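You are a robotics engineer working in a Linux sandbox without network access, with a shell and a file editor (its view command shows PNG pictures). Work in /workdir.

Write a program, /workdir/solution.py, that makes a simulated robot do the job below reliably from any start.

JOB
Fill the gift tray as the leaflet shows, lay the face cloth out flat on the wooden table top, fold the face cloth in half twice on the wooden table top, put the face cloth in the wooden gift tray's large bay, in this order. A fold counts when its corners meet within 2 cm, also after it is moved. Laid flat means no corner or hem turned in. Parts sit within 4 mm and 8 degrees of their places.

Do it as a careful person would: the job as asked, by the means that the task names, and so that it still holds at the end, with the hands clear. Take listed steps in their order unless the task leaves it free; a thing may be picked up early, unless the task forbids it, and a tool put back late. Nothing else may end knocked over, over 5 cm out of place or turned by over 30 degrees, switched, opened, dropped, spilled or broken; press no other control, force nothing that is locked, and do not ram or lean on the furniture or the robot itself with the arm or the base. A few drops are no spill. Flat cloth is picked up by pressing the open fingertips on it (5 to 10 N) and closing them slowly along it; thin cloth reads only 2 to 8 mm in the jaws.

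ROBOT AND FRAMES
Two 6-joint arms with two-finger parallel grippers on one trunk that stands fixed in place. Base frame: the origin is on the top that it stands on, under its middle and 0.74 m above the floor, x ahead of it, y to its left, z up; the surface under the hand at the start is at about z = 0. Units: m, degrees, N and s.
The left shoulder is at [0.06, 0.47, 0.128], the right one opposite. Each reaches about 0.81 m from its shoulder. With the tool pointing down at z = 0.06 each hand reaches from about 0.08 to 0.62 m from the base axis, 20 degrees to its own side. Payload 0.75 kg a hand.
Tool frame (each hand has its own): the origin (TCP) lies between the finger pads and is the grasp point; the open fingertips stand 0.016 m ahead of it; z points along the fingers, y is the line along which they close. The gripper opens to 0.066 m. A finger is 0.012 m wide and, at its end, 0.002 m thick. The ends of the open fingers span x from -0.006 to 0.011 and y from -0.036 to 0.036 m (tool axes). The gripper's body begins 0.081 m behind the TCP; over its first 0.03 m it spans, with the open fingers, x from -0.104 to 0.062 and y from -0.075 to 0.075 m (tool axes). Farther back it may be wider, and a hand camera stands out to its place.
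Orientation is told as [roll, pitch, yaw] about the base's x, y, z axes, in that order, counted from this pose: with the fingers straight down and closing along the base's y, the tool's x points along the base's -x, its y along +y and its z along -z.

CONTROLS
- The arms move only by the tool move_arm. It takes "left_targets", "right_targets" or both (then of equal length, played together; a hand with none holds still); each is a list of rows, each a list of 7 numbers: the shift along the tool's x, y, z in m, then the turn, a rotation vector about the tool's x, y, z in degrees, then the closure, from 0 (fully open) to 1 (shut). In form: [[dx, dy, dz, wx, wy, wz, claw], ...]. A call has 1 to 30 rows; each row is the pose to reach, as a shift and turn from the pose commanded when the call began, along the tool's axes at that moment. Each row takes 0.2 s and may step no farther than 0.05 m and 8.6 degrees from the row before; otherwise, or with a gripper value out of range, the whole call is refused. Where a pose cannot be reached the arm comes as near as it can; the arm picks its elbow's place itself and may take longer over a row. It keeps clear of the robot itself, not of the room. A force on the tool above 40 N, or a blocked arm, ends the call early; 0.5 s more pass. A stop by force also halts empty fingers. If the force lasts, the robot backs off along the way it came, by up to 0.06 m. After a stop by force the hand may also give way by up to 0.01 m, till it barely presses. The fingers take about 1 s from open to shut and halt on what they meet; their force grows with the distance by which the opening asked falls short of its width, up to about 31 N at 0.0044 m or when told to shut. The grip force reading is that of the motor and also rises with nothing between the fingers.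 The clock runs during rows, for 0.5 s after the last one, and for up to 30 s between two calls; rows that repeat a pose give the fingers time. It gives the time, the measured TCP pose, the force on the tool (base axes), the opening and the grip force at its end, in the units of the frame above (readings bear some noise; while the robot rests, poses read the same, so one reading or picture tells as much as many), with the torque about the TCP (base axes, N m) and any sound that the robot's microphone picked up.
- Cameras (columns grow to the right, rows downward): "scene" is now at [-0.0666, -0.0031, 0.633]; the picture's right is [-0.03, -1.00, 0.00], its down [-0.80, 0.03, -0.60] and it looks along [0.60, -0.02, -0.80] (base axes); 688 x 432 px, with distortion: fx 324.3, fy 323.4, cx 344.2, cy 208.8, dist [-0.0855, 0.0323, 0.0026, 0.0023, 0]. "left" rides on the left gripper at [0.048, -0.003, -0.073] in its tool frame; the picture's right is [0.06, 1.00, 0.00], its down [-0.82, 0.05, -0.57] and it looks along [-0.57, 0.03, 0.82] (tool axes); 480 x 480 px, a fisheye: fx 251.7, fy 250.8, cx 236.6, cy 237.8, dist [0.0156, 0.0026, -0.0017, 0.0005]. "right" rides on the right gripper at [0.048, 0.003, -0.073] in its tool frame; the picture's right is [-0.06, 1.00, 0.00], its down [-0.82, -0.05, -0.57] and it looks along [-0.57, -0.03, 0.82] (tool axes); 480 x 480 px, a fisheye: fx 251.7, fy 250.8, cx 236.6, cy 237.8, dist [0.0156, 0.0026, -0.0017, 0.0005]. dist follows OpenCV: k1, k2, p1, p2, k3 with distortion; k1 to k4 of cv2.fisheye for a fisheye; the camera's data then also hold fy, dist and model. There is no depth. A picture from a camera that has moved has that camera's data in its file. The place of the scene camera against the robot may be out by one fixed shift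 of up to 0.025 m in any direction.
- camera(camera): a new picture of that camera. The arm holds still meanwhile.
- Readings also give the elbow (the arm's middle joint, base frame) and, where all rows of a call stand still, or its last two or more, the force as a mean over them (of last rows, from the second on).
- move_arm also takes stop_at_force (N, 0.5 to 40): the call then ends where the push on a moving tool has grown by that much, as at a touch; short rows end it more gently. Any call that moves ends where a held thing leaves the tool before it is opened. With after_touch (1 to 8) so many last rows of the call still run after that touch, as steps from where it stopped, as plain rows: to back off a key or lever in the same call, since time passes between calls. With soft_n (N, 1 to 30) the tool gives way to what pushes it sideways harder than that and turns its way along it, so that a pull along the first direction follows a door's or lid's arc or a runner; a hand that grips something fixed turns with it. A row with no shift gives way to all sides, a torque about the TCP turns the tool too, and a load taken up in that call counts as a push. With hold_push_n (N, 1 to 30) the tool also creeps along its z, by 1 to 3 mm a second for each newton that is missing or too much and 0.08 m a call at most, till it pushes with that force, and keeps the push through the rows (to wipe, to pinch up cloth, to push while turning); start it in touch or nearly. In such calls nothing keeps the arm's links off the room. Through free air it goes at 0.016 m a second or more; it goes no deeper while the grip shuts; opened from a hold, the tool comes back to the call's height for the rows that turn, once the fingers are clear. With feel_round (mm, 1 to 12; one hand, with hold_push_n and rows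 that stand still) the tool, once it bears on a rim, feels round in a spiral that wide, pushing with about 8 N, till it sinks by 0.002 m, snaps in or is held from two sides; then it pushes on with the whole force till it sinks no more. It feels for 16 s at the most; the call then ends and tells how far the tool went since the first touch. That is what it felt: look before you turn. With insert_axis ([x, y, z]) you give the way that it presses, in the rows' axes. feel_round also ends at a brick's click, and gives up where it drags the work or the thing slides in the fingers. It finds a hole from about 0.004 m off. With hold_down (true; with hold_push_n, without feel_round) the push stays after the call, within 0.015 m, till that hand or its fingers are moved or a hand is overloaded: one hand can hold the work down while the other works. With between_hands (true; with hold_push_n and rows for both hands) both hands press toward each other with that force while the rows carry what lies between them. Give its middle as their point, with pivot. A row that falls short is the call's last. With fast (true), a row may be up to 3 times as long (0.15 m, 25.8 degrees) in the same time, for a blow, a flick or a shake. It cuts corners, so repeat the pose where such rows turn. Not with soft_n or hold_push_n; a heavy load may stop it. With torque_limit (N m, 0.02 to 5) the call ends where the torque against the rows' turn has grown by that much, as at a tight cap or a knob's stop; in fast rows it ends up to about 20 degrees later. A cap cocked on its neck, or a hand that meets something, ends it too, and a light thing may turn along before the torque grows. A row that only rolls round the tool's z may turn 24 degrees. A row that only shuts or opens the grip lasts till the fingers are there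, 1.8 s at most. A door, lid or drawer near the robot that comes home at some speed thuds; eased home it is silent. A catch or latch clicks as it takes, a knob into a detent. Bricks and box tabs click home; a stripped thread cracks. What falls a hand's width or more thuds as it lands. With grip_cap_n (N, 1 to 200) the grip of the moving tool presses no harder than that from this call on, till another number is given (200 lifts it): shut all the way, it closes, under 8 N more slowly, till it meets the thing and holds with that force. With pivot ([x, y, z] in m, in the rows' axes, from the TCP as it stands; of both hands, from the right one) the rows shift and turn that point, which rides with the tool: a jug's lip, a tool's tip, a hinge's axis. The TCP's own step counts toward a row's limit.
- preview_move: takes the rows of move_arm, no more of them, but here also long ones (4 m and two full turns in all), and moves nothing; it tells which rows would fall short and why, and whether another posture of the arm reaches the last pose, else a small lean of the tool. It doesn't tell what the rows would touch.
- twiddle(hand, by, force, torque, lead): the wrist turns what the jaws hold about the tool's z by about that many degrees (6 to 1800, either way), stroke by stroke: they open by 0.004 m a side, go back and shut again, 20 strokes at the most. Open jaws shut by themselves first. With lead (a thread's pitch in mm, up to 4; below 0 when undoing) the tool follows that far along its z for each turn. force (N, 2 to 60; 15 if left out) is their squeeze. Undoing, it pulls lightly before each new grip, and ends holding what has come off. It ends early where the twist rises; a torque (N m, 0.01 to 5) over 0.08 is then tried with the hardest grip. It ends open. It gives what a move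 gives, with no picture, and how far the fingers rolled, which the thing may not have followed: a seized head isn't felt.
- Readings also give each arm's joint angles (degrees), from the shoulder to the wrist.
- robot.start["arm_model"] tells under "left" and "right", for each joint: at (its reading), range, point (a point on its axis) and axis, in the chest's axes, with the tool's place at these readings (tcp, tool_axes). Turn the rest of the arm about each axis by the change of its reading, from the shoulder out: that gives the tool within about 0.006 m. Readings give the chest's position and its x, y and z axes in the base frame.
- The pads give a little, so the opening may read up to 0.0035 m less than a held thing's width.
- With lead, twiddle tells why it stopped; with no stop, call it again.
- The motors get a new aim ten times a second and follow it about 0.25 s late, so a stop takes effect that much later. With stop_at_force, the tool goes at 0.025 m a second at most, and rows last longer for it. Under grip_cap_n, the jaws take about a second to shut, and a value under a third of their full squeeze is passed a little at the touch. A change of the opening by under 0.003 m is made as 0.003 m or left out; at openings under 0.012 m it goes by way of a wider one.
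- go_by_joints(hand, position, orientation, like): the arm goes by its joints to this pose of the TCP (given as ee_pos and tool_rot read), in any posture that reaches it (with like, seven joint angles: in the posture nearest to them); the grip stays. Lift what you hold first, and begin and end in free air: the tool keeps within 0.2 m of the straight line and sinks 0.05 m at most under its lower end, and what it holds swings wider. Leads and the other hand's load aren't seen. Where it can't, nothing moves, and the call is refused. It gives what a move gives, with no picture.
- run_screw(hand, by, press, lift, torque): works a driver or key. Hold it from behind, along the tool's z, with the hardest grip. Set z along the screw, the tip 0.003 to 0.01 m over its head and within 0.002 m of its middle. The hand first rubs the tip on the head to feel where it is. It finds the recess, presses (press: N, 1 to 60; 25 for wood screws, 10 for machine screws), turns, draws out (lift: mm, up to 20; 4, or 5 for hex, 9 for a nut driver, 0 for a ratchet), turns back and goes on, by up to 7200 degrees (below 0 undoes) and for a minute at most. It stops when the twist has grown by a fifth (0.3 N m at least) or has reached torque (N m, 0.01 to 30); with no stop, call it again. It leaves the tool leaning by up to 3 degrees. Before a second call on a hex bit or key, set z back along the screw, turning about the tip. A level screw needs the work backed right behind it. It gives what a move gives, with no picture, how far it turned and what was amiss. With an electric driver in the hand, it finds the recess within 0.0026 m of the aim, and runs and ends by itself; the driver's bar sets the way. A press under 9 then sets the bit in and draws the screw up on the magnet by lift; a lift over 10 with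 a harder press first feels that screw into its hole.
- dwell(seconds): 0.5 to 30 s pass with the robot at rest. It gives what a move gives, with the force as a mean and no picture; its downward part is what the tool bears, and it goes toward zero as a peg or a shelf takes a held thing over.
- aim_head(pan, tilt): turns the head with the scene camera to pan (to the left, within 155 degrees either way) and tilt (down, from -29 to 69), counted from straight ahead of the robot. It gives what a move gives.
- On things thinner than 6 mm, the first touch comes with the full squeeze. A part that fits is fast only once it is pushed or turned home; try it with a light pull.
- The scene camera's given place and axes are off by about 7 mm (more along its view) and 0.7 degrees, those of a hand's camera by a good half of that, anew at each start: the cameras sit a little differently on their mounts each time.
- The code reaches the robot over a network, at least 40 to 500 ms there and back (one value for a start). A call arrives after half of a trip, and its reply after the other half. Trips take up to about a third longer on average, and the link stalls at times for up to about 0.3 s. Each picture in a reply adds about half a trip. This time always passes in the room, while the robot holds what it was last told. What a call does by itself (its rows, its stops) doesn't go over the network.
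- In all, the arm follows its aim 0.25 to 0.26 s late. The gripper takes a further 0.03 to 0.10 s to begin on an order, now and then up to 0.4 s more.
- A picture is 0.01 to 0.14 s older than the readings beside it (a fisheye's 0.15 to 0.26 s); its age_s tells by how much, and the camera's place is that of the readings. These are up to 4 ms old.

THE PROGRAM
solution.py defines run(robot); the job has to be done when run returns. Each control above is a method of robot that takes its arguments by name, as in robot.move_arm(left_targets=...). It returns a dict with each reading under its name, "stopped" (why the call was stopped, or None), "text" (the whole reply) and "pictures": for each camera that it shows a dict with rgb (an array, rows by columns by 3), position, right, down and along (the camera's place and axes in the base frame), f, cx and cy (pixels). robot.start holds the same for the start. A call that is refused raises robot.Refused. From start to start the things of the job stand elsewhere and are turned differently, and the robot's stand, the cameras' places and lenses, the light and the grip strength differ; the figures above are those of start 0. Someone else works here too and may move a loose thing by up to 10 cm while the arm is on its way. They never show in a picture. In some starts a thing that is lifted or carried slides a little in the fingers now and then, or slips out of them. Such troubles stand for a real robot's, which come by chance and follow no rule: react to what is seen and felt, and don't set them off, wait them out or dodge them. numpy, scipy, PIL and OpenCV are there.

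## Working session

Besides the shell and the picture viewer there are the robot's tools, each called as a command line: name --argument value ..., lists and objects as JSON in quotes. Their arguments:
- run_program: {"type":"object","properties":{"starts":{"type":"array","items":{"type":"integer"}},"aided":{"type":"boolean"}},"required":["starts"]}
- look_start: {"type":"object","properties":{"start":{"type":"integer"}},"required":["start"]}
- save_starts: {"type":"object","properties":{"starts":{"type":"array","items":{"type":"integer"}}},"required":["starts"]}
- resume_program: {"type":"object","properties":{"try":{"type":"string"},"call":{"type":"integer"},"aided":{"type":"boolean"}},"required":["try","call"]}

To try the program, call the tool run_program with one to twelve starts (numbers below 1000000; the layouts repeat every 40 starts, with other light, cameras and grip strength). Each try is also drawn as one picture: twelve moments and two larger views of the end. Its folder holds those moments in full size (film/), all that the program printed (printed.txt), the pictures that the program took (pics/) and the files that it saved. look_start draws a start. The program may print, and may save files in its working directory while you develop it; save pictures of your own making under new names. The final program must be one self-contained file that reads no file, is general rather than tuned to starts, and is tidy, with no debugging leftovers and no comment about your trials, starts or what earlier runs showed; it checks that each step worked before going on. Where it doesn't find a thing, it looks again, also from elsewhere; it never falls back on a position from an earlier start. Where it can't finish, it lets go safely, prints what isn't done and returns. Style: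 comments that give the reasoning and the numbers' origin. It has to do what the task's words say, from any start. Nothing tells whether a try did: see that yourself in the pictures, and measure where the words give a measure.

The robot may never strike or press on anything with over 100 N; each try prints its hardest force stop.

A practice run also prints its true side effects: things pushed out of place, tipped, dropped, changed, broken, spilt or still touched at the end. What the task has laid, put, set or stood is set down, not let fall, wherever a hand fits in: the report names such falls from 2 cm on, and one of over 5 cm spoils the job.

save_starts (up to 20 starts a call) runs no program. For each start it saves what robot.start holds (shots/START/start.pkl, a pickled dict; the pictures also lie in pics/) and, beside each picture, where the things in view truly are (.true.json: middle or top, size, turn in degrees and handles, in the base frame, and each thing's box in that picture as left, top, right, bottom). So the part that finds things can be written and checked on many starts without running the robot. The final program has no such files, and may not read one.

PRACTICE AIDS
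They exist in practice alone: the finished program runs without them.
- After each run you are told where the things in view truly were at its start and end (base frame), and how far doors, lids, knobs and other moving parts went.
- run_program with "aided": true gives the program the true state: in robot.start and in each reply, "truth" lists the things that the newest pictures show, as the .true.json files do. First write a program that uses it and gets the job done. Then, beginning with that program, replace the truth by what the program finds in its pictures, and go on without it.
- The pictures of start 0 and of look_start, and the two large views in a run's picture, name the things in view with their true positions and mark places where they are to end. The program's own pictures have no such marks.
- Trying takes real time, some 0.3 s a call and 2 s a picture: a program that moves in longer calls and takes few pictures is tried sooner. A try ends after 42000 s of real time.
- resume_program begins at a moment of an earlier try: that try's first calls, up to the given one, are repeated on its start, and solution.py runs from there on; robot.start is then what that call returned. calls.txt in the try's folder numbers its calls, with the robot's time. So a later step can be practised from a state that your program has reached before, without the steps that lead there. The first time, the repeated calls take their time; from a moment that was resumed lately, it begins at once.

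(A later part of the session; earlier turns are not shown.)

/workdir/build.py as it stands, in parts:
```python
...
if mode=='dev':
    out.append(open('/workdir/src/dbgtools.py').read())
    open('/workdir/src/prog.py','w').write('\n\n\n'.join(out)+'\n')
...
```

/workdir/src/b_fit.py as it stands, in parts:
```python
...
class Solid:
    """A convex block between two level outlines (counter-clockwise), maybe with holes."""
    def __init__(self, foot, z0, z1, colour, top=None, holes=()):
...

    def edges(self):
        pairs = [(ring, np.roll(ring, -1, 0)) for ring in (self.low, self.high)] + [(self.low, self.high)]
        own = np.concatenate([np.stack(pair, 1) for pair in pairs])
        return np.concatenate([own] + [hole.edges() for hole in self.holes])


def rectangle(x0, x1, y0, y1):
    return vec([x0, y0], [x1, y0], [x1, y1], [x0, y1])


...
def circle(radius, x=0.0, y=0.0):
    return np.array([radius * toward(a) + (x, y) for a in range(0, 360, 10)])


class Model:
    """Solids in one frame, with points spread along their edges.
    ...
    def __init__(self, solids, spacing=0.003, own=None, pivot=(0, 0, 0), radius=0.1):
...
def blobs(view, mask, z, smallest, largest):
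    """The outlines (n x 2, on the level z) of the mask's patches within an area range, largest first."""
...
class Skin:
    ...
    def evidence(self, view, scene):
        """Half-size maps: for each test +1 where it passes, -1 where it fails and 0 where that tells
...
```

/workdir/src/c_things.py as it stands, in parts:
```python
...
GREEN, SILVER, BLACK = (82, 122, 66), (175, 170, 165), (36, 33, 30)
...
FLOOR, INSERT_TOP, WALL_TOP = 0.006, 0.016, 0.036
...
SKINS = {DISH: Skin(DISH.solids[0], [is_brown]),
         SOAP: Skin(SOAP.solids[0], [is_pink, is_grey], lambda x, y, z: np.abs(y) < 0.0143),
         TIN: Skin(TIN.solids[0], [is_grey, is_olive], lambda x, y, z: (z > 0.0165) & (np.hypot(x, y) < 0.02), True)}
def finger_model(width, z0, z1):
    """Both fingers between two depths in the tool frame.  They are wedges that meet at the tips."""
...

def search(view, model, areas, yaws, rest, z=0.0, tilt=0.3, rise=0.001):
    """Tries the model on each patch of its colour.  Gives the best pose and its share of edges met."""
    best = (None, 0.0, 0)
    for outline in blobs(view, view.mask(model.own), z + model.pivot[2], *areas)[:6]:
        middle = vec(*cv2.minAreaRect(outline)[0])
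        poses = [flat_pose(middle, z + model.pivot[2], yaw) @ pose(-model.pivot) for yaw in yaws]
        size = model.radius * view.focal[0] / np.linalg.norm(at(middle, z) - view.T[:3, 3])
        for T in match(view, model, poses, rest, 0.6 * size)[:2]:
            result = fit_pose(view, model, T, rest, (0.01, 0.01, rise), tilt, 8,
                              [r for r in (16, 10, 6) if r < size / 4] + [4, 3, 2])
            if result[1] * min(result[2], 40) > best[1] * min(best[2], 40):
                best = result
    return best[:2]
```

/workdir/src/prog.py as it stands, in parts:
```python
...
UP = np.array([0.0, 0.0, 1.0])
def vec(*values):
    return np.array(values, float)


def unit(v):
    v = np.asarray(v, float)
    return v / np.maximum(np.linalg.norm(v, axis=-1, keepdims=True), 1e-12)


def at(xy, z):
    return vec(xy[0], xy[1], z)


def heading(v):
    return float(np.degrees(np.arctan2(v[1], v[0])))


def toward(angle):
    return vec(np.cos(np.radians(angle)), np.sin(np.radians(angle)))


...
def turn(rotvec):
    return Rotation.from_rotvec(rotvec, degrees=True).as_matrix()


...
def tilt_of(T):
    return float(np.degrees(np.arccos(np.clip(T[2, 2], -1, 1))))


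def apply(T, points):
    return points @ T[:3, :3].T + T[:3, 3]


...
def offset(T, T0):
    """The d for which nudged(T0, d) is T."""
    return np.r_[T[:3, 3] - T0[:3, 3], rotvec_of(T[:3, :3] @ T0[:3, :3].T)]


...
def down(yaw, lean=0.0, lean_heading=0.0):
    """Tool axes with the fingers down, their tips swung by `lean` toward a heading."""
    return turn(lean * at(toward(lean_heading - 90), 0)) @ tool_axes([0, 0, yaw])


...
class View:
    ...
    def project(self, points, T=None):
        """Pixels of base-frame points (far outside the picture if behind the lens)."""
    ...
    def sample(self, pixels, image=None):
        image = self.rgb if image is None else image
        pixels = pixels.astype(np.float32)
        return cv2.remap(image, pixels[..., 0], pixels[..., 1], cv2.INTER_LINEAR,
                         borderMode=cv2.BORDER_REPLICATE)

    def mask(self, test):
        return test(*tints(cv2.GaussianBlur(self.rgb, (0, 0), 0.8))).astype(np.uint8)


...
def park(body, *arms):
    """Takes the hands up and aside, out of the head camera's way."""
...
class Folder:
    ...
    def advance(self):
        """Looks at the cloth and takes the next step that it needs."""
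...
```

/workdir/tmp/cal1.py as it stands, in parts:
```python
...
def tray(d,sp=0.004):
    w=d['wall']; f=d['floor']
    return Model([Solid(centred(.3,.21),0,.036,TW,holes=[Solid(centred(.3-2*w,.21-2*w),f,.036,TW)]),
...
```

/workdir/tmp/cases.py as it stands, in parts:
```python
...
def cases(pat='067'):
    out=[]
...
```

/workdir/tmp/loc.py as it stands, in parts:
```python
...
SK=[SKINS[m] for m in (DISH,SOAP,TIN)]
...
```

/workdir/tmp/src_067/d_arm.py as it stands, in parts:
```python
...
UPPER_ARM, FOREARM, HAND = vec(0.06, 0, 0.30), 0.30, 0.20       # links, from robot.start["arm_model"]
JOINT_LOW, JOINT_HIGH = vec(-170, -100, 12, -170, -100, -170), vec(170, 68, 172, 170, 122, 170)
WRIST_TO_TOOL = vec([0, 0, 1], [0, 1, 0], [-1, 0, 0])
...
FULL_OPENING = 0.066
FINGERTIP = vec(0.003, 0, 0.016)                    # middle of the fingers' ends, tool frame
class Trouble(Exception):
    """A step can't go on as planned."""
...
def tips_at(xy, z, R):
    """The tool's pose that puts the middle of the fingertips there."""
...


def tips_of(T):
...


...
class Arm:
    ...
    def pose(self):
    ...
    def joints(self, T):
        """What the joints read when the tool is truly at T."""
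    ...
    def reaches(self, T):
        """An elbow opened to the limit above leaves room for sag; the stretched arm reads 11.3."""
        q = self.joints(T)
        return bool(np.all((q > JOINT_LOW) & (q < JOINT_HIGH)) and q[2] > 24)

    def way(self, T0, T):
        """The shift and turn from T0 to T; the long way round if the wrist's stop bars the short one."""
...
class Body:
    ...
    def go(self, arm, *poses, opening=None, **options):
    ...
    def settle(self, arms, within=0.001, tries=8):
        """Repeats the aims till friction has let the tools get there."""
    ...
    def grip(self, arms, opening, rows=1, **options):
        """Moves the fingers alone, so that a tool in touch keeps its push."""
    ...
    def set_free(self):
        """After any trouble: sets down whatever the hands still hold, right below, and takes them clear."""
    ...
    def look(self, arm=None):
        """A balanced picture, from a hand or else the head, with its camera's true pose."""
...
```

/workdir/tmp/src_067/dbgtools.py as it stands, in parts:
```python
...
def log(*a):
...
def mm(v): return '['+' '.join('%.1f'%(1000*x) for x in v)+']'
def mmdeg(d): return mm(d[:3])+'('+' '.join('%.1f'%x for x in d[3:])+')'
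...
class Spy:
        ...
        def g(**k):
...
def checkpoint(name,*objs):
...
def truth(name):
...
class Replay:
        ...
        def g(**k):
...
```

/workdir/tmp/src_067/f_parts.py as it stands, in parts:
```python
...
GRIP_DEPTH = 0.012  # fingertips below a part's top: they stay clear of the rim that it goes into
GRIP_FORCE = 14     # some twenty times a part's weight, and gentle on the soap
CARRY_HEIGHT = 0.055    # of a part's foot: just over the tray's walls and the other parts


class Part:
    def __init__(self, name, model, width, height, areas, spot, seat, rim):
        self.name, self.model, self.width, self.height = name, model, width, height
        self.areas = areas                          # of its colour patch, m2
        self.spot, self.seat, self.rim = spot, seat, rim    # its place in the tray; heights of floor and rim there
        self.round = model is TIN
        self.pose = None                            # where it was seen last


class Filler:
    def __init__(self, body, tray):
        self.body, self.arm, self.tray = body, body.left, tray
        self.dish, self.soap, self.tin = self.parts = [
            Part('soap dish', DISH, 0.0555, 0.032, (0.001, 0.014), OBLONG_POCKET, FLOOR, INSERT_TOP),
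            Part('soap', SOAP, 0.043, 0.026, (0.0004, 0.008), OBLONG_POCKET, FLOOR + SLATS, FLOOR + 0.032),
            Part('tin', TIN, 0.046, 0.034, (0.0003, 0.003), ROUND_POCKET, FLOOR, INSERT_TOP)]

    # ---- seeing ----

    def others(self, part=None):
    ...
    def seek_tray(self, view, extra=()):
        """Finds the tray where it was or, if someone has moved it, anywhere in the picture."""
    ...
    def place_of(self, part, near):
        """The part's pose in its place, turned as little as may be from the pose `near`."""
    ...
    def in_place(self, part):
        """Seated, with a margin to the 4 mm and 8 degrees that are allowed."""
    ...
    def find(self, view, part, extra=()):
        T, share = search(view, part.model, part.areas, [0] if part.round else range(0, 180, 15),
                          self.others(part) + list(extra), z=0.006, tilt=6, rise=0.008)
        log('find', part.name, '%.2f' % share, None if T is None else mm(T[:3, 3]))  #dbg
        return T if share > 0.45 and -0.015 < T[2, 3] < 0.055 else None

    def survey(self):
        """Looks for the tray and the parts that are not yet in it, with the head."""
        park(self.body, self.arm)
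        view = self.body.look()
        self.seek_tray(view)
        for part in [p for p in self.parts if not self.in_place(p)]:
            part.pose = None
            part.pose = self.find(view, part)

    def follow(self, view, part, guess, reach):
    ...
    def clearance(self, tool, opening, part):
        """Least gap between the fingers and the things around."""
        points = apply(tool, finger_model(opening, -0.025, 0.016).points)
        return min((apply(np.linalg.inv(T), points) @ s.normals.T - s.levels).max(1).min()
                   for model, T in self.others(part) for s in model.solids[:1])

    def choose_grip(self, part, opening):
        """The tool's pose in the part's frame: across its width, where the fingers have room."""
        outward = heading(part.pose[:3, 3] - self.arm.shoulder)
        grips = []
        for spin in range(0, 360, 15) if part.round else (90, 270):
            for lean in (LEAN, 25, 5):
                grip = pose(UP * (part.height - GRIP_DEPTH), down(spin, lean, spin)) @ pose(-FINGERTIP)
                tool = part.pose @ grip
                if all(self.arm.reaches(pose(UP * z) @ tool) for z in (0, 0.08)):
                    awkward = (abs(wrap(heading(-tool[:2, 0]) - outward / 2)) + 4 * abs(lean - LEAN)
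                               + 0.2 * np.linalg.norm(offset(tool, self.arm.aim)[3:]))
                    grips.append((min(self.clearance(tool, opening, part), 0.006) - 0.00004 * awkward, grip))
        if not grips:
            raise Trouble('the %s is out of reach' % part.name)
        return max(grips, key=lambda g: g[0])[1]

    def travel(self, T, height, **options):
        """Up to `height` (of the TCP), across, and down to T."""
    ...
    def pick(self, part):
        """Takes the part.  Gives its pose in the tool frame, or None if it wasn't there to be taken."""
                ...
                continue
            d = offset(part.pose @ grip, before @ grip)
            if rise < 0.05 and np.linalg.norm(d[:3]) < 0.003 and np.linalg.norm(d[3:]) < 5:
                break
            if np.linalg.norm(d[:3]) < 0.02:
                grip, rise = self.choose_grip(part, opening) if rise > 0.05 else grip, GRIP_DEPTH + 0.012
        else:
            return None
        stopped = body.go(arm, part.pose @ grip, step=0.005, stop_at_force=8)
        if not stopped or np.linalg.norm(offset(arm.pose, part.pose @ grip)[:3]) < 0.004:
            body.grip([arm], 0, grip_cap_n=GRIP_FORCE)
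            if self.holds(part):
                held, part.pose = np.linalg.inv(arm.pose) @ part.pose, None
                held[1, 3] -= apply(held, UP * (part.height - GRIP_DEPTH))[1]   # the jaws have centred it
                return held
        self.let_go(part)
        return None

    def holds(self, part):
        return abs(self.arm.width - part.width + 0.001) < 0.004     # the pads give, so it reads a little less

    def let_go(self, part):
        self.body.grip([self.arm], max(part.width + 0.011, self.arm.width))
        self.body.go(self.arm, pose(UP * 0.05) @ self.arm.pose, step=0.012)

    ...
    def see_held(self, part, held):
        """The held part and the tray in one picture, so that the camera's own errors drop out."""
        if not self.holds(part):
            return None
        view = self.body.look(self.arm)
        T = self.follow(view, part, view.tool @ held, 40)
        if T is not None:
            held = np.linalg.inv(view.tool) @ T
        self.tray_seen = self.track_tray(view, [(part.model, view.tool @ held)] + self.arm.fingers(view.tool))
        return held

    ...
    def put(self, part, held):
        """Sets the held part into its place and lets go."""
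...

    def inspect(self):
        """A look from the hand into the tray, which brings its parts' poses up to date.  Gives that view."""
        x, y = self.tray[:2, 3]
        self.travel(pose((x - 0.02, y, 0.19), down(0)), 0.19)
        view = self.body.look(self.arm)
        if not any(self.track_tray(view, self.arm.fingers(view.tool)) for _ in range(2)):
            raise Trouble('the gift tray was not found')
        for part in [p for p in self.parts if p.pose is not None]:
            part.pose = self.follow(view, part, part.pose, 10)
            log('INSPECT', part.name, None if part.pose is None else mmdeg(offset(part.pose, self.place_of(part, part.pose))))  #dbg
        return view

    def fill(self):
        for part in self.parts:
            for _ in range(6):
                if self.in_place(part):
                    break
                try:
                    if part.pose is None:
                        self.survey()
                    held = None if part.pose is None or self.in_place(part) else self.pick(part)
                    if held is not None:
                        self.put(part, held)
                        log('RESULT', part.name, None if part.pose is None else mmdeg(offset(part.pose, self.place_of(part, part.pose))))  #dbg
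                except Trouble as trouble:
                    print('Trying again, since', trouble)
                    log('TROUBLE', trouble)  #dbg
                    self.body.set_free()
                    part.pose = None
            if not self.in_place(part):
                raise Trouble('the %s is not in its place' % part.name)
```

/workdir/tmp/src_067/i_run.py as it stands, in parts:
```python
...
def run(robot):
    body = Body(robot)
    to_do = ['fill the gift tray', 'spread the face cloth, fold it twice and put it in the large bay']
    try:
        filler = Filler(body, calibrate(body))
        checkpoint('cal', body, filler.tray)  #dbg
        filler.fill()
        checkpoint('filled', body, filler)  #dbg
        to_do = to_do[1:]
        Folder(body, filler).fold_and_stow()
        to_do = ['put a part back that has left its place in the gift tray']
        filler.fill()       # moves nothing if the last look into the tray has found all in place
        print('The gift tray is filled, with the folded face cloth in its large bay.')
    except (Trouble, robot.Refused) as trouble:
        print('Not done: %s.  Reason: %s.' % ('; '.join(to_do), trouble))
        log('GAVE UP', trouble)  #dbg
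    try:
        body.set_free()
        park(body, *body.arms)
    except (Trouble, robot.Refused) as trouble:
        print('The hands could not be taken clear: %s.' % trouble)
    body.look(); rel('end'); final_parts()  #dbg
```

```bash
cd /workdir && python3 - <<'EOF'
p='src/f_parts.py'; s=open(p).read()
s=s.replace('''CARRY_HEIGHT = 0.055    # of a part's foot: just over the tray's walls and the other parts
''','''CARRY_HEIGHT = 0.055    # of a part's foot: just over the tray's walls and the other parts
WITHIN_REACH = 0.60     # from the shoulder; what seems to lie farther off is a picture on the leaflet
HAND_BODY = Model([Solid(rectangle(-0.104, 0.062, -0.075, 0.075), -0.111, -0.081, BLACK)], 0.01)    # tool frame
''')
s=s.replace('''    def __init__(self, name, model, width, height, areas, spot, seat, rim):
        self.name, self.model, self.width, self.height = name, model, width, height
''','''    def __init__(self, name, model, size, areas, spot, seat, rim):
        self.name, self.model, self.skin, self.size = name, model, SKINS[model], vec(*size)
        self.width, _, self.height = size
''')
s=s.replace('''        self.pose = None                            # where it was seen last
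''','''        self.pose = None                            # None while that isn't known
''')
s=s.replace("DISH, 0.0555, 0.032,","DISH, (0.0555, 0.085, 0.032),").replace("SOAP, 0.043, 0.026,","SOAP, (0.043, 0.071, 0.026),").replace("TIN, 0.046, 0.034,","TIN, (0.046, 0.046, 0.034),")
s=s.replace('''ROUND_POCKET, FLOOR, INSERT_TOP)]
''','''ROUND_POCKET, FLOOR, INSERT_TOP)]
        self.farthest = 0.0     # x of the farthest part seen: the leaflet stands right behind that
''')
s=s.replace('''        return T if share > 0.45 and -0.015 < T[2, 3] < 0.055 else None

    def survey(self):
        """Looks for the tray and the parts that are not yet in it, with the head."""
        park(self.body, self.arm)
        view = self.body.look()
        self.seek_tray(view)
        for part in [p for p in self.parts if not self.in_place(p)]:
            part.pose = None
            part.pose = self.find(view, part)
''','''        if share < 0.45 or not -0.015 < T[2, 3] < 0.055:
            return None
        self.farthest = max(self.farthest, T[0, 3])
        return T

    def is_near(self, xy):
        return np.linalg.norm(xy - self.arm.shoulder[:2]) < WITHIN_REACH

    def survey(self):
        """Looks with the head for the tray and for the upright parts that are not yet in it.  Gives that view."""
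        park(self.body, self.arm)
        view = self.body.look()
        self.seek_tray(view)
        for part in [p for p in self.parts if not self.in_place(p)]:
            part.pose = None
            part.pose = self.find(view, part)
        return view

    def locate(self, part):
        """Finds a lost part in any attitude.  The hand looks from three sides at each patch of its
        colours that the head shows, beginning near where the fingers were last, and at that spot too."""
        last = tips_of(self.arm.pose)[:2]
        head = self.survey()
        part.pose = None
        own = part.skin.evidence(head, self.others())[..., :-1].max(-1)
        patches = blobs(head, (cv2.resize(own, head.rgb.shape[1::-1]) > 0.2).astype(np.uint8), 0.035, 0.0002, 0.014)
        spots = sorted(filter(self.is_near, [p.mean(0) for p in patches]), key=lambda xy: np.linalg.norm(xy - last))
        log('locate', part.name, mm(last), [mm(xy) for xy in spots])  #dbg
        for xy in spots[:4] + [last]:
            views, scenes = [head], [self.others()]
            for yaw in (-120, 0, 120):
                T = pose(at(np.minimum(xy - 0.06 * toward(yaw), (self.farthest, 9)), 0.115), down(yaw))
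                if self.arm.reaches(T):
                    self.travel(T, 0.115, opening=FULL_OPENING)
                    views.append(self.body.look(self.arm))
                    scenes.append(self.others() + self.arm.fingers(views[-1].tool))
            T, agreement = part.skin.locate(views, scenes, at(xy, 0.035))
            note_located(self, part, views, T, agreement)  #dbg
            if agreement > 0.3 and len(views) > 2:
                part.pose = T
                return
''')
s=s.replace('''                          self.others(part) + list(extra), z=0.006, tilt=6, rise=0.008)''','''                          self.others(part) + list(extra), z=0.006, tilt=6, rise=0.008, where=self.is_near)''')
s=s.replace('''        """Least gap between the fingers and the things around."""
        points = apply(tool, finger_model(opening, -0.025, 0.016).points)
        return min((apply(np.linalg.inv(T), points) @ s.normals.T - s.levels).max(1).min()
                   for model, T in self.others(part) for s in model.solids[:1])
''','''        """Least gap between the hand and what is around: things, the table and the leaflet."""
        points = apply(tool, np.vstack([finger_model(opening, -0.025, 0.016).points, HAND_BODY.points]))
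        gaps = [s.gaps(apply(np.linalg.inv(T), points)) for model, T in self.others(part) for s in model.solids]
        return np.min(gaps + [points[:, 2], max(self.farthest, tool[0, 3]) + 0.09 - points[:, 0]])
''')
s=s.replace('''                grip = pose(UP * (part.height - GRIP_DEPTH), down(spin, lean, spin)) @ pose(-FINGERTIP)''','''                grip = tips_at((0, 0), part.height - GRIP_DEPTH, down(spin, lean, spin))''')
s=s.replace('''        stopped = body.go(arm, part.pose @ grip, step=0.005, stop_at_force=8)
        if not stopped or np.linalg.norm(offset(arm.pose, part.pose @ grip)[:3]) < 0.004:
            body.grip([arm], 0, grip_cap_n=GRIP_FORCE)
            if self.holds(part):
                held, part.pose = np.linalg.inv(arm.pose) @ part.pose, None
                held[1, 3] -= apply(held, UP * (part.height - GRIP_DEPTH))[1]   # the jaws have centred it
                return held
        self.let_go(part)
        return None

    def holds(self, part):
        return abs(self.arm.width - part.width + 0.001) < 0.004     # the pads give, so it reads a little less

    def let_go(self, part):
        self.body.grip([self.arm], max(part.width + 0.011, self.arm.width))
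''','''        return self.grasp(part, part.pose @ grip, part.width)

    def grasp(self, part, tool, width):
        """Comes down round the part and shuts the jaws.  Gives its pose in the tool frame, or None."""
        body, arm = self.body, self.arm
        for force in (8, 10):       # the joints' friction can pass for a touch, but hardly twice
            stopped = body.go(arm, tool, step=0.005, stop_at_force=force)
            if not stopped or np.linalg.norm(offset(arm.pose, tool)[:3]) < 0.004:
                body.grip([arm], 0, grip_cap_n=GRIP_FORCE)
                break
        if not self.holds(width):
            self.let_go(width)
            return None
        held, part.pose = np.linalg.inv(arm.pose) @ part.pose, None
        held[1, 3] -= apply(held, part.skin.middle)[1]      # the jaws have centred it
        return held

    def holds(self, width):
        return abs(self.arm.width - width + 0.001) < 0.004      # the pads give, so it reads a little less

    def let_go(self, width):
        self.body.grip([self.arm], max(width + 0.011, self.arm.width))
''')
s=s.replace("if not self.holds(part):","if not self.holds(part.width):").replace("        self.let_go(part)\n","        self.let_go(part.width)\n")
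a=s.index("    def inspect(self):")
s=s[:a]+'''    # ---- setting a fallen part upright ----

    def ways_to_turn(self, part):
        """Grips on the part, each with a way to set it down.  Gives the tool's pose, the width in the
        jaws, the tool's lean and the height of the part's middle at the end, and the turns left then."""
        for spin in range(0, 360, 15) if part.round else (0, 180):
            x, y, z, middle = (part.pose @ pose(UP * part.height / 2, turn(UP * spin)))[:3].T
            # Which way may be up, how tall the part stands then, and how many turns that is from upright.
            stands = list(zip((z, y, -y, -z, x, -x), part.size[[2, 1, 1, 2, 0, 0]], (0, 1, 1, 2, 2, 2)))
            for closing, width in [g for g in ((x, part.width), (z, part.height), (-z, part.height)) if abs(g[0][2]) < 0.72]:
                for lean in (0, -20, 20, -40, 50):
                    fingers = turn(-lean * closing) @ unit(closing * closing[2] - UP)
                    R = np.column_stack([np.cross(closing, fingers), closing, fingers])
                    ends = [(left, heading(-up @ R[:, ::-2]), tall) for up, tall, left in stands if abs(up @ closing) < 0.5]
                    # Beyond these leans the hand's body would meet the table.
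                    left, end_lean, tall = min(end for end in ends if -42 < end[1] < 52)
                    yield pose(middle + PAST_MIDDLE * fingers, R) @ pose(-FINGERTIP), width, end_lean, tall / 2, left

    def plan_turn(self, part):
        """The grip and the setting down, on a free spot, that bring the part nearest to upright."""
        def cost(tool, width):      # a millimetre too little room weighs as much as another turn
            if not all(self.arm.reaches(pose(UP * z) @ tool) for z in (0, TURN_HEIGHT - tool[2, 3])):
                return np.inf
            room = self.clearance(tool, min(width + 0.016, FULL_OPENING), part)
            return 1000 * max(0.003 - room, 0) + 40 * max(0.012 - room, 0) + 0.003 * (180 - tilt_of(tool))

        ways = [(left + cost(tool, width) + abs(tool[2, 1]) + 0.001 * abs(self.arm.joints(tool)[5]), tool, width, *end)
                for tool, width, *end, left in self.ways_to_turn(part)]
        worst, tool, width, lean, z = min(ways, key=lambda way: way[0])
        ends = []
        for xy in FREE_SPOTS:
            # The hand leans across the arm; leaning along it, it would straighten the wrist.
            for yaw in heading(xy - self.arm.shoulder[:2]) + vec(90, -90):
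                end = pose(at(xy, z), down(yaw, lean, yaw)) @ pose(UP * PAST_MIDDLE - FINGERTIP)
                crowd = min(np.linalg.norm(apply(T, model.points)[:, :2] - xy, axis=1).min() for model, T in self.others(part))
                ends.append((cost(end, width) - 10 * min(crowd, 0.17) + 0.001 * abs(self.arm.joints(end)[5]), end))
        log('plan turn', part.name, 'cost %.2f' % worst, 'tilt %.0f' % tilt_of(part.pose), 'tool tilt %.0f' % (180 - tilt_of(tool)), 'w', width, 'end lean %.0f z %.3f' % (lean, z), ['%.2f' % e[0] for e in ends])  #dbg
        if np.isinf(worst):
            raise Trouble('the %s is out of reach' % part.name)
        return tool, width, min(ends, key=lambda end: end[0])[1]

    def turn_up(self, part):
        """Takes a part that leans or has fallen over, turns it by up to a right angle and sets it down."""
        body, arm = self.body, self.arm

        def go_over(T, rise, **options):      # on the way between two leans the fingers point down
            high = [pose(at(P[:2, 3], TURN_HEIGHT), P[:3, :3]) for P in (arm.aim, T)]
            plumb = [pose(P[:3, 3], down(heading(P[:2, 1]) - 90)) for P in high]
            if body.go(arm, high[0], *plumb, high[1], pose(UP * rise) @ T, step=0.025, **options):
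                raise Trouble('the %s could not be turned' % part.name)
            body.settle([arm], 0.0015, 4)

        tool, width, end = self.plan_turn(part)
        top = apply(part.pose, part.model.points)[:, 2].max()
        go_over(tool, top + 0.02 - tips_of(tool)[2], opening=width + 0.016)
        if self.grasp(part, tool, width) is not None:
            note_part(self, part, 'grasped')  #dbg
            go_over(end, 0.012)
            for force in (6, 7):
                if tips_of(arm.pose)[2] > tips_of(end)[2] + 0.003:
                    body.go(arm, pose(-UP * 0.002) @ end, step=0.003, stop_at_force=force, touching=True)
            note_part(self, part, 'down')  #dbg
            self.let_go(width + 0.005)
        part.pose = None
        go_over(pose(at(tips_of(arm.pose), TURN_HEIGHT), down(heading(arm.aim[:2, 1]) - 90)), 0)

    # ---- the whole ----

'''+s[a:]
a=s.index("    def fill(self):")
s=s[:a]+'''    def advance(self, part):
        """Takes the next step that the part needs."""
        if part.pose is None:
            self.locate(part)
        elif tilt_of(part.pose) > 20:
            self.turn_up(part)
        else:
            held, part.pose = self.pick(part), None
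            if held is not None:
                self.put(part, held)
                log('RESULT', part.name, None if part.pose is None else mmdeg(offset(part.pose, self.place_of(part, part.pose))))  #dbg
        if all(map(self.in_place, self.parts)):
            self.inspect()

    def fill(self):
        for _ in range(30):     # without any trouble it takes three steps
            due = [part for part in self.parts if not self.in_place(part)]
            if not due:
                return
            try:
                self.advance(due[0])
            except Trouble as trouble:
                print('Trying again, since', trouble)
                log('TROUBLE', trouble)  #dbg
                self.body.set_free()
                due[0].pose = None
        raise Trouble('the %s is not in its place' % due[0].name)
'''
s=s.replace('''HAND_BODY =''','''TURN_HEIGHT = 0.115     # of the TCP, for a part held any way up to pass over the filled tray
PAST_MIDDLE = 0.007     # a fallen part is held by its middle; fingertips that stop short would squeeze the tin out
FREE_SPOTS = vec([0.26, 0.03], [0.34, 0.08], [0.19, 0.02])     # on the bare table, where a part can be turned
HAND_BODY =''')
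open(p,'w').write(s)

p='src/b_fit.py'; s=open(p).read()
s=s.replace('''    def edges(self):
        pairs''','''    def gaps(self, points):
        """About how far each point is outside the block; its holes are open at the top."""
        gaps = (points @ self.normals.T - self.levels).max(1)
        for hole in self.holes:
            gaps = np.maximum(gaps, -np.delete(points @ hole.normals.T - hole.levels, -2, 1).max(1))
        return gaps

    def edges(self):
        pairs''')
open(p,'w').write(s)
p='src/c_things.py'; s=open(p).read()
s=s.replace('''tilt=0.3, rise=0.001):
    """Tries the model on each patch of its colour.  Gives the best pose and its share of edges met."""
    best = (None, 0.0, 0)
    for outline in blobs(view, view.mask(model.own), z + model.pivot[2], *areas)[:6]:
        middle = vec(*cv2.minAreaRect(outline)[0])
''','''tilt=0.3, rise=0.001, where=lambda xy: True):
    """Tries the model on each patch of its colour.  Gives the best pose and its share of edges met."""
    best = (None, 0.0, 0)
    patches = blobs(view, view.mask(model.own), z + model.pivot[2], *areas)
    for middle in list(filter(where, [vec(*cv2.minAreaRect(outline)[0]) for outline in patches]))[:6]:
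''')
open(p,'w').write(s)
p='src/d_arm.py'; s=open(p).read()
s=s.replace('''        """An elbow opened to the limit above leaves room for sag; the stretched arm reads 11.3."""
        q = self.joints(T)
        return bool(np.all((q > JOINT_LOW) & (q < JOINT_HIGH)) and q[2] > 24)''','''        q = self.joints(T)
        return bool(np.all((q > JOINT_LOW) & (q < JOINT_HIGH)))''')
s=s.replace('''JOINT_LOW, JOINT_HIGH = vec(-170, -100, 12, -170, -100, -170), vec(170, 68, 172, 170, 122, 170)''','''# The joints' ranges, narrowed so that neither the elbow (straight at 11) nor the wrist (at 0) gets stretched.
JOINT_LOW, JOINT_HIGH = vec(-170, -100, 24, -170, 15, -170), vec(170, 68, 172, 170, 122, 170)''')
open(p,'w').write(s)
p='src/i_run.py'; s=open(p).read()
s=s.replace('''        filler.fill()
        checkpoint('filled\'''','''        filler.survey()
        filler.fill()
        checkpoint('filled\'''')
open(p,'w').write(s)
p='src/dbgtools.py'; s=open(p).read()
s+='''NAMES={'soap dish':'slatted soap dish','soap':'blossom bath soap','tin':'hand balm tin'}
def frame_off(f):
    t=truth('wooden gift tray'); return at(f.tray[:2,3]-t['centre'][:2],0)
def note_located(f,part,views,T,agreement):
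    t=truth(NAMES[part.name]); c=apply(T,UP*part.height/2); ims=[]
    log('LOCATED',part.name,'%.2f'%agreement,len(views),mm(c),'tilt %.0f'%tilt_of(T),'' if t is None else '/%d err %s'%(t['tilt'],mm(c-t['centre']-frame_off(f))))
    for v in views:
        cc=v.project(c); h=0.07*v.focal[0]/np.linalg.norm(c-v.T[:3,3]); sg=-1 if v.fisheye else 1
        im=np.clip(v.sample(cc+sg*np.stack(np.meshgrid(*[np.linspace(-h,h,200)]*2),-1)),0,255).astype(np.uint8)[:,:,::-1].copy()
        P=apply(T,part.skin.points+part.skin.middle); vis=np.sum((part.skin.normals@T[:3,:3].T)*(P-v.T[:3,3]),1)<0
        for p,top in zip(v.project(P[vis]),part.skin.normals[vis,2]>0.9):
            q=((p-cc)*sg/h+1)*99.5; cv2.circle(im,(int(round(q[0])),int(round(q[1]))),0,[(255,0,0),(0,255,255)][int(top)],-1)
        ims.append(im)
    cv2.imwrite('k%03d_loc.jpg'%STATE['calls'],np.hstack(ims),[1,92])
def note_part(f,part,tag):
    if truth('wooden gift tray') is None: return
    f.body.look(); t=truth(NAMES[part.name])
    log('   part',tag,'middle in tool',mm(apply(np.linalg.inv(f.arm.pose),t['centre']+frame_off(f))-FINGERTIP),'tilt',t['tilt'],t.get('foot_top_z'))
'''
open(p,'w').write(s)
EOF
python3 build.py dev; cat > tmp/t2.py <<'EOF'
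from loc import *
prog.log=lambda *a:print(*a) if 'plan' in a[0] else None
import os
C=cases()
if not os.path.exists('locs.pkl'):
    L=[]
    for c in C:
        scenes=[c['others']+([(m,v.tool) for m,_ in c['fingers']] if v.fisheye else []) for v in c['views']]
        L.append(SK[c['i']].locate(c['views'],scenes,at(np.array(c['truth']['centre'][:2]),0.035))[0])
    pickle.dump(L,open('locs.pkl','wb'))
L=pickle.load(open('locs.pkl','rb'))
n,(body,tray)=pickle.load(open(glob.glob('/workdir/runs/066_start2/cp_cal.pkl')[0],'rb'))
for k,(c,T) in enumerate(zip(C,L)):
    f=Filler(body,c['others'][0][1]); f.farthest=0.49
    for m,P in c['others'][1:]:
        f.parts[{1:0,2:1,3:2}[len(m.solids)]].pose=P
    part=f.parts[c['i']]; part.pose=T; print('---',k)
    for _ in range(4):
        if tilt_of(part.pose)<20: break
        t0=time.time(); tool,w,end=f.plan_turn(part); part.pose=end@np.linalg.inv(tool)@part.pose
        print('     q',body.left.joints(tool).round(),body.left.joints(end).round(),'-> tilt %.0f'%tilt_of(part.pose),'low %.1f'%(1000*apply(part.pose,part.model.points)[:,2].min()),'%.1fs'%(time.time()-t0))
EOF
cd tmp; python3 t2.py | cut -c1-150
```

```text
--- 0
plan turn soap cost 0.10 tilt 37 tool tilt 1 w 0.043 end lean 37 z 0.013 ['-1.17', '-1.16', '-1.17', '-1.16', '-1.17', '-1.16']
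     q [-10.  15. 106.   2.  59. -10.] [ -81.   39.   79.   38.   76. -116.] -> tilt 0 low 0.0 0.0s
--- 1
plan turn tin cost 2.31 tilt 177 tool tilt 50 w 0.046 end lean -41 z 0.023 ['-1.52', '-1.52', '-1.52', '-1.52', '-1.52', '-1.52']
     q [  4.  -0. 150. -57.  62. 146.] [-58.  37.  83. -40.  77. -56.] -> tilt 90 low -0.4 0.2s
plan turn tin cost 0.18 tilt 90 tool tilt 40 w 0.046 end lean 50 z 0.017 ['-1.29', '-1.29', '-1.29', '-1.29', '-1.29', '-1.29']
     q [-91.  37.  83.  40.  77.  61.] [ -84.   43.   77.   48.   83. -122.] -> tilt 0 low -0.0 0.2s
--- 2
plan turn soap cost 9.35 tilt 76 tool tilt 14 w 0.026 end lean 0 z 0.021 ['-1.61', '-1.61', '-1.25', '-1.24', '-1.61', '-1.61']
     q [-23.   5. 121.  15.  60. -29.] [-66.  32.  82.   1.  66. -88.] -> tilt 90 low 0.0 0.0s
plan turn soap cost 1.18 tilt 90 tool tilt 40 w 0.026 end lean 50 z 0.035 ['-1.43', '-1.42', '-1.06', '-1.06', '-1.43', '-1.42']
     q [-51.  40.  78. -39.  78. -58.] [ -84.   42.   76.   48.   85. -120.] -> tilt 90 low 0.3 0.0s
plan turn soap cost 1.00 tilt 90 tool tilt 0 w 0.043 end lean 0 z 0.035 ['-1.61', '-1.61', '-1.25', '-1.24', '-1.61', '-1.61']
     q [-66.  31.  80.   1.  69.   2.] [-74.  28.  85.   1.  66. -87.] -> tilt 90 low 0.2 0.0s
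plan turn soap cost 0.18 tilt 90 tool tilt 40 w 0.043 end lean 50 z 0.013 ['-1.13', '-1.13', '-0.77', '-0.76', '-1.13', '-1.13']
     q [-91.  36.  82.  40.  78.  62.] [ -84.   44.   77.   48.   83. -122.] -> tilt 0 low -0.0 0.0s
--- 3
plan turn tin cost 0.33 tilt 88 tool tilt 40 w 0.046 end lean 48 z 0.017 ['-1.30', '-1.30', '-1.30', '-1.29', '-1.30', '-1.29']
     q [-53.  24. 106.  21.  85.  31.] [ -84.   42.   77.   46.   82. -121.] -> tilt 0 low -0.0 0.4s
--- 4
plan turn tin cost 1.12 tilt 92 tool tilt 20 w 0.046 end lean -18 z 0.023 ['-1.57', '-1.57', '-1.57', '-1.57', '-1.58', '-1.57']
     q [-45.  15. 112.  13.  70.  37.] [-67.  31.  86. -18.  67. -72.] -> tilt 90 low -0.5 0.4s
plan turn tin cost 0.18 tilt 90 tool tilt 40 w 0.046 end lean 50 z 0.017 ['-1.29', '-1.29', '-1.29', '-1.29', '-1.29', '-1.29']
     q [-58.  37.  83. -39.  77. -56.] [ -84.   43.   77.   48.   83. -122.] -> tilt 0 low 0.0 0.2s
--- 5
plan turn soap dish cost 0.39 tilt 23 tool tilt 23 w 0.0555 end lean -0 z 0.016 ['-1.49', '-1.49', '-1.49', '-1.49', '-1.49', '-1.49']
     q [  4.  -3. 136. -33.  41.  58.] [-74.  30.  87.   1.  63. -87.] -> tilt 0 low 4.7 0.0s
--- 6
plan turn tin cost 1.51 tilt 98 tool tilt 8 w 0.034 end lean 14 z 0.023 ['-1.56', '-1.55', '-1.56', '-1.55', '-1.56', '-1.55']
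     q [-24.  11. 115.  -4.  62.  69.] [-72.  33.  81.  16.  68. -99.] -> tilt 90 low -0.5 0.4s
plan turn tin cost 0.77 tilt 90 tool tilt 42 w 0.046 end lean 50 z 0.017 ['-1.29', '-1.29', '-1.29', '-1.29', '-1.29', '-1.29']
     q [ -60.   17.  120.  -81.   16. -101.] [ -84.   43.   77.   48.   83. -122.] -> tilt 0 low -0.0 0.4s
--- 7
plan turn soap dish cost 0.57 tilt 35 tool tilt 31 w 0.0555 end lean -6 z 0.016 ['-1.46', '-1.46', '-1.46', '-1.46', '-1.46', '-1.46']
     q [  7.  -1. 135. -43.  47.  58.] [-72.  30.  87.  -6.  64. -82.] -> tilt 0 low 4.7 0.0s
--- 8
plan turn soap cost 2.10 tilt 178 tool tilt 20 w 0.043 end lean 21 z 0.013 ['-1.24', '-1.23', '-1.24', '-1.23', '-1.24', '-1.23']
     q [-14.  10. 121.   7.  30.  -5.] [ -75.   35.   81.   23.   69. -105.] -> tilt 180 low 0.2 0.0s
plan turn soap cost 1.48 tilt 180 tool tilt 40 w 0.043 end lean 50 z 0.035 ['-1.43', '-1.42', '-1.43', '-1.42', '-1.43', '-1.42']
     q [-51.  41.  78. -39.  77. -57.] [ -84.   42.   76.   48.   85. -120.] -> tilt 90 low 0.2 0.0s
plan turn soap cost 0.18 tilt 90 tool tilt 40 w 0.043 end lean 50 z 0.013 ['-1.13', '-1.13', '-1.13', '-1.13', '-1.13', '-1.13']
     q [-51.  38.  78. -38.  80. -59.] [ -84.   44.   77.   48.   83. -122.] -> tilt 0 low 0.0 0.0s
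--- 9
plan turn tin cost 1.19 tilt 93 tool tilt 3 w 0.034 end lean 49 z 0.023 ['-1.43', '-1.43', '-1.43', '-1.43', '-1.43', '-1.43']
     q [-29.   1. 127.   2.  49.  74.] [ -84.   42.   77.   47.   83. -121.] -> tilt 90 low -0.4 0.4s
plan turn tin cost 1.00 tilt 90 tool tilt 0 w 0.046 end lean 0 z 0.023 ['-1.61', '-1.61', '-1.61', '-1.61', '-1.61', '-1.61']
     q [-66.  32.  81.   1.  67.   2.] [-74.  29.  86.   1.  65. -87.] -> tilt 90 low -0.4 0.4s
plan turn tin cost 0.18 tilt 90 tool tilt 40 w 0.046 end lean 50 z 0.017 ['-1.29', '-1.29', '-1.29', '-1.29', '-1.29', '-1.29']
     q [-58.  37.  83. -39.  77. -56.] [ -84.   43.   77.   48.   83. -122.] -> tilt 0 low 0.0 0.2s
--- 10
plan turn soap dish cost 7.94 tilt 79 tool tilt 41 w 0.032 end lean 44 z 0.043 ['-1.45', '-1.45', '-0.91', '-0.90', '-1.45', '-1.44']
     q [  14.   -4.  156. -112.   23.  -55.] [ -83.   39.   77.   43.   83. -117.] -> tilt 90 low 0.0 0.0s
plan turn soap dish cost 1.00 tilt 90 tool tilt 0 w 0.0555 end lean -0 z 0.043 ['-1.61', '-1.61', '-1.07', '-1.07', '-1.61', '-1.61']
     q [-66.  31.  79.   1.  70.   2.] [-74.  27.  85.   1.  67. -87.] -> tilt 90 low -0.0 0.1s
plan turn soap dish cost 0.18 tilt 90 tool tilt 40 w 0.0555 end lean 50 z 0.016 ['-1.25', '-1.25', '-0.71', '5.87', '-1.25', '-1.25']
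     q [-91.  35.  82.  40.  79.  62.] [ -84.   44.   77.   48.   83. -122.] -> tilt 0 low 4.7 0.0s
--- 11
plan turn soap cost 2.28 tilt 177 tool tilt 2 w 0.043 end lean -1 z 0.013 ['-1.37', '-1.36', '-0.82', '-0.82', '-1.37', '-1.36']
     q [   6.   21.  100.   -0.   61. -105.] [-74.  30.  87.  -1.  63. -86.] -> tilt 180 low 0.2 0.0s
plan turn soap cost 1.48 tilt 180 tool tilt 40 w 0.043 end lean 50 z 0.035 ['-1.43', '-1.42', '-0.89', '-0.88', '-1.43', '-1.42']
     q [-58.  38.  83. -39.  76. -55.] [ -84.   42.   76.   48.   85. -120.] -> tilt 90 low 0.3 0.0s
plan turn soap cost 0.18 tilt 90 tool tilt 40 w 0.043 end lean 50 z 0.013 ['-1.13', '-1.13', '-0.59', '6.51', '-1.13', '-1.13']
     q [-51.  38.  78. -38.  80. -59.] [ -84.   44.   77.   48.   83. -122.] -> tilt 0 low -0.0 0.0s
--- 12
plan turn tin cost 1.05 tilt 93 tool tilt 1 w 0.046 end lean 3 z 0.023 ['-1.60', '-1.60', '-1.60', '-1.60', '-1.60', '-1.60']
     q [-44.  16. 107.  -0.  57.  28.] [-67.  32.  82.   4.  67. -90.] -> tilt 90 low -0.4 0.5s
plan turn tin cost 0.18 tilt 90 tool tilt 40 w 0.046 end lean 50 z 0.017 ['-1.29', '-1.29', '-1.29', '-1.29', '-1.29', '-1.29']
     q [-51.  40.  78. -39.  78. -58.] [ -84.   43.   77.   48.   83. -122.] -> tilt 0 low -0.0 0.3s
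--- 13
plan turn soap cost 9.04 tilt 177 tool tilt 20 w 0.043 end lean 22 z 0.013 ['-1.14', '-1.14', '-0.65', '-0.65', '-1.23', '-1.23']
     q [-22.  20. 104.  -2.  36.   3.] [ -84.   32.   86.   24.   67. -107.] -> tilt 180 low 0.2 0.0s
plan turn soap cost 1.48 tilt 180 tool tilt 40 w 0.043 end lean 50 z 0.035 ['-1.34', '-1.34', '-0.85', '-0.84', '-1.43', '-1.42']
     q [-58.  38.  83. -39.  76. -55.] [ -93.   39.   81.   48.   84. -122.] -> tilt 90 low 0.2 0.0s
plan turn soap cost 0.18 tilt 90 tool tilt 40 w 0.043 end lean 50 z 0.013 ['-1.04', '-1.04', '-0.55', '1.76', '-1.13', '-1.13']
     q [-58.  36.  82. -39.  78. -57.] [ -93.   41.   81.   48.   82. -124.] -> tilt 0 low 0.0 0.0s
--- 14
plan turn tin cost 1.22 tilt 94 tool tilt 2 w 0.046 end lean 4 z 0.023 ['-1.51', '-1.50', '-1.01', '-1.01', '-1.60', '-1.59']
     q [-41.   9. 117.   3.  54.  25.] [-76.  29.  86.   6.  65. -91.] -> tilt 90 low -0.4 0.4s
plan turn tin cost 0.18 tilt 90 tool tilt 40 w 0.046 end lean 50 z 0.017 ['-1.21', '-1.20', '-0.71', '1.83', '-1.29', '-1.29']
     q [-58.  37.  83. -39.  77. -56.] [ -93.   41.   81.   48.   82. -124.] -> tilt 0 low -0.0 0.2s
--- 15
plan turn soap cost 0.14 tilt 38 tool tilt 2 w 0.043 end lean 38 z 0.013 ['-1.16', '-1.16', '-1.16', '-1.16', '-1.16', '-1.16']
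     q [-14.  15. 106.   3.  60. -14.] [ -81.   39.   79.   39.   76. -117.] -> tilt 0 low -0.0 0.0s
--- 16
plan turn tin cost 1.32 tilt 179 tool tilt 40 w 0.046 end lean 51 z 0.023 ['-1.42', '-1.42', '-1.42', '-1.42', '-1.42', '-1.42']
     q [-47.  45.  69.  12. 104.  18.] [ -85.   43.   76.   49.   85. -122.] -> tilt 90 low -0.4 0.1s
plan turn tin cost 0.18 tilt 90 tool tilt 40 w 0.046 end lean 50 z 0.017 ['-1.29', '-1.29', '-1.29', '-1.29', '-1.29', '-1.29']
     q [-51.  40.  78. -39.  78. -58.] [ -84.   43.   77.   48.   83. -122.] -> tilt 0 low -0.0 0.2s
--- 17
plan turn tin cost 1.98 tilt 177 tool tilt 40 w 0.046 end lean 48 z 0.023 ['-1.43', '-1.43', '-1.43', '-1.43', '-1.43', '-1.43']
     q [-55.  12. 125.  18.  80.  25.] [ -84.   42.   77.   46.   83. -121.] -> tilt 90 low -0.5 0.2s
plan turn tin cost 0.18 tilt 90 tool tilt 40 w 0.046 end lean 50 z 0.017 ['-1.29', '-1.29', '-1.29', '-1.29', '-1.29', '-1.29']
     q [-51.  40.  78. -39.  78. -58.] [ -84.   43.   77.   48.   83. -122.] -> tilt 0 low 0.0 0.2s
--- 18
plan turn soap dish cost 0.30 tilt 29 tool tilt 20 w 0.0555 end lean -9 z 0.016 ['-1.44', '-1.44', '-1.44', '-1.44', '-1.45', '-1.44']
     q [ -5.  -1. 132.   0.  29.   1.] [-70.  30.  87. -10.  64. -78.] -> tilt 0 low 4.7 0.0s
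--- 19
plan turn tin cost 1.10 tilt 91 tool tilt 1 w 0.034 end lean 50 z 0.023 ['-1.43', '-1.42', '-1.43', '-1.42', '-1.43', '-1.42']
     q [-24.   6. 121.   1.  52.  57.] [ -84.   43.   76.   48.   84. -122.] -> tilt 90 low -0.4 0.4s
plan turn tin cost 1.00 tilt 90 tool tilt 0 w 0.046 end lean 0 z 0.023 ['-1.61', '-1.61', '-1.61', '-1.61', '-1.61', '-1.61']
     q [-66.  32.  81.   1.  67.   2.] [-74.  29.  86.   1.  65. -87.] -> tilt 90 low -0.4 0.4s
plan turn tin cost 0.18 tilt 90 tool tilt 40 w 0.046 end lean 50 z 0.017 ['-1.29', '-1.29', '-1.29', '-1.29', '-1.29', '-1.29']
     q [-58.  37.  83. -39.  77. -56.] [ -84.   43.   77.   48.   83. -122.] -> tilt 0 low -0.0 0.2s
--- 20
plan turn tin cost 1.19 tilt 79 tool tilt 7 w 0.046 end lean -11 z 0.023 ['-1.59', '-1.58', '-1.43', '-1.43', '-1.59', '-1.58']
     q [-29.  16. 100.  -7.  63.  -1.] [-69.  30.  86. -12.  66. -77.] -> tilt 90 low -0.5 0.4s
plan turn tin cost 0.18 tilt 90 tool tilt 40 w 0.046 end lean 50 z 0.017 ['-1.29', '-1.29', '-1.14', '-1.13', '-1.29', '-1.29']
     q [-58.  37.  83. -39.  77. -56.] [ -84.   43.   77.   48.   83. -122.] -> tilt 0 low -0.0 0.2s
--- 21
plan turn soap cost 5.06 tilt 167 tool tilt 13 w 0.043 end lean -2 z 0.013 ['-1.36', '-1.36', '-1.36', '-1.36', '-1.36', '-1.36']
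     q [  1.   6. 124. -16.  51.  16.] [-73.  30.  87.  -2.  63. -85.] -> tilt 180 low 0.2 0.0s
plan turn soap cost 1.48 tilt 180 tool tilt 40 w 0.043 end lean 50 z 0.035 ['-1.43', '-1.42', '-1.43', '-1.42', '-1.43', '-1.42']
     q [-58.  38.  83. -39.  76. -55.] [ -84.   42.   76.   48.   85. -120.] -> tilt 90 low 0.3 0.0s
plan turn soap cost 0.18 tilt 90 tool tilt 40 w 0.043 end lean 50 z 0.013 ['-1.13', '-1.13', '-1.13', '-1.13', '-1.13', '-1.13']
     q [-51.  38.  78. -38.  80. -59.] [ -84.   44.   77.   48.   83. -122.] -> tilt 0 low 0.0 0.0s
--- 22
plan turn tin cost 0.20 tilt 33 tool tilt 1 w 0.046 end lean -33 z 0.017 ['-1.40', '-1.39', '-1.40', '-1.39', '-1.40', '-1.40']
     q [-15.   4. 122.   0.  54.  74.] [-61.  35.  84. -33.  73. -60.] -> tilt 0 low -0.0 0.2s
```

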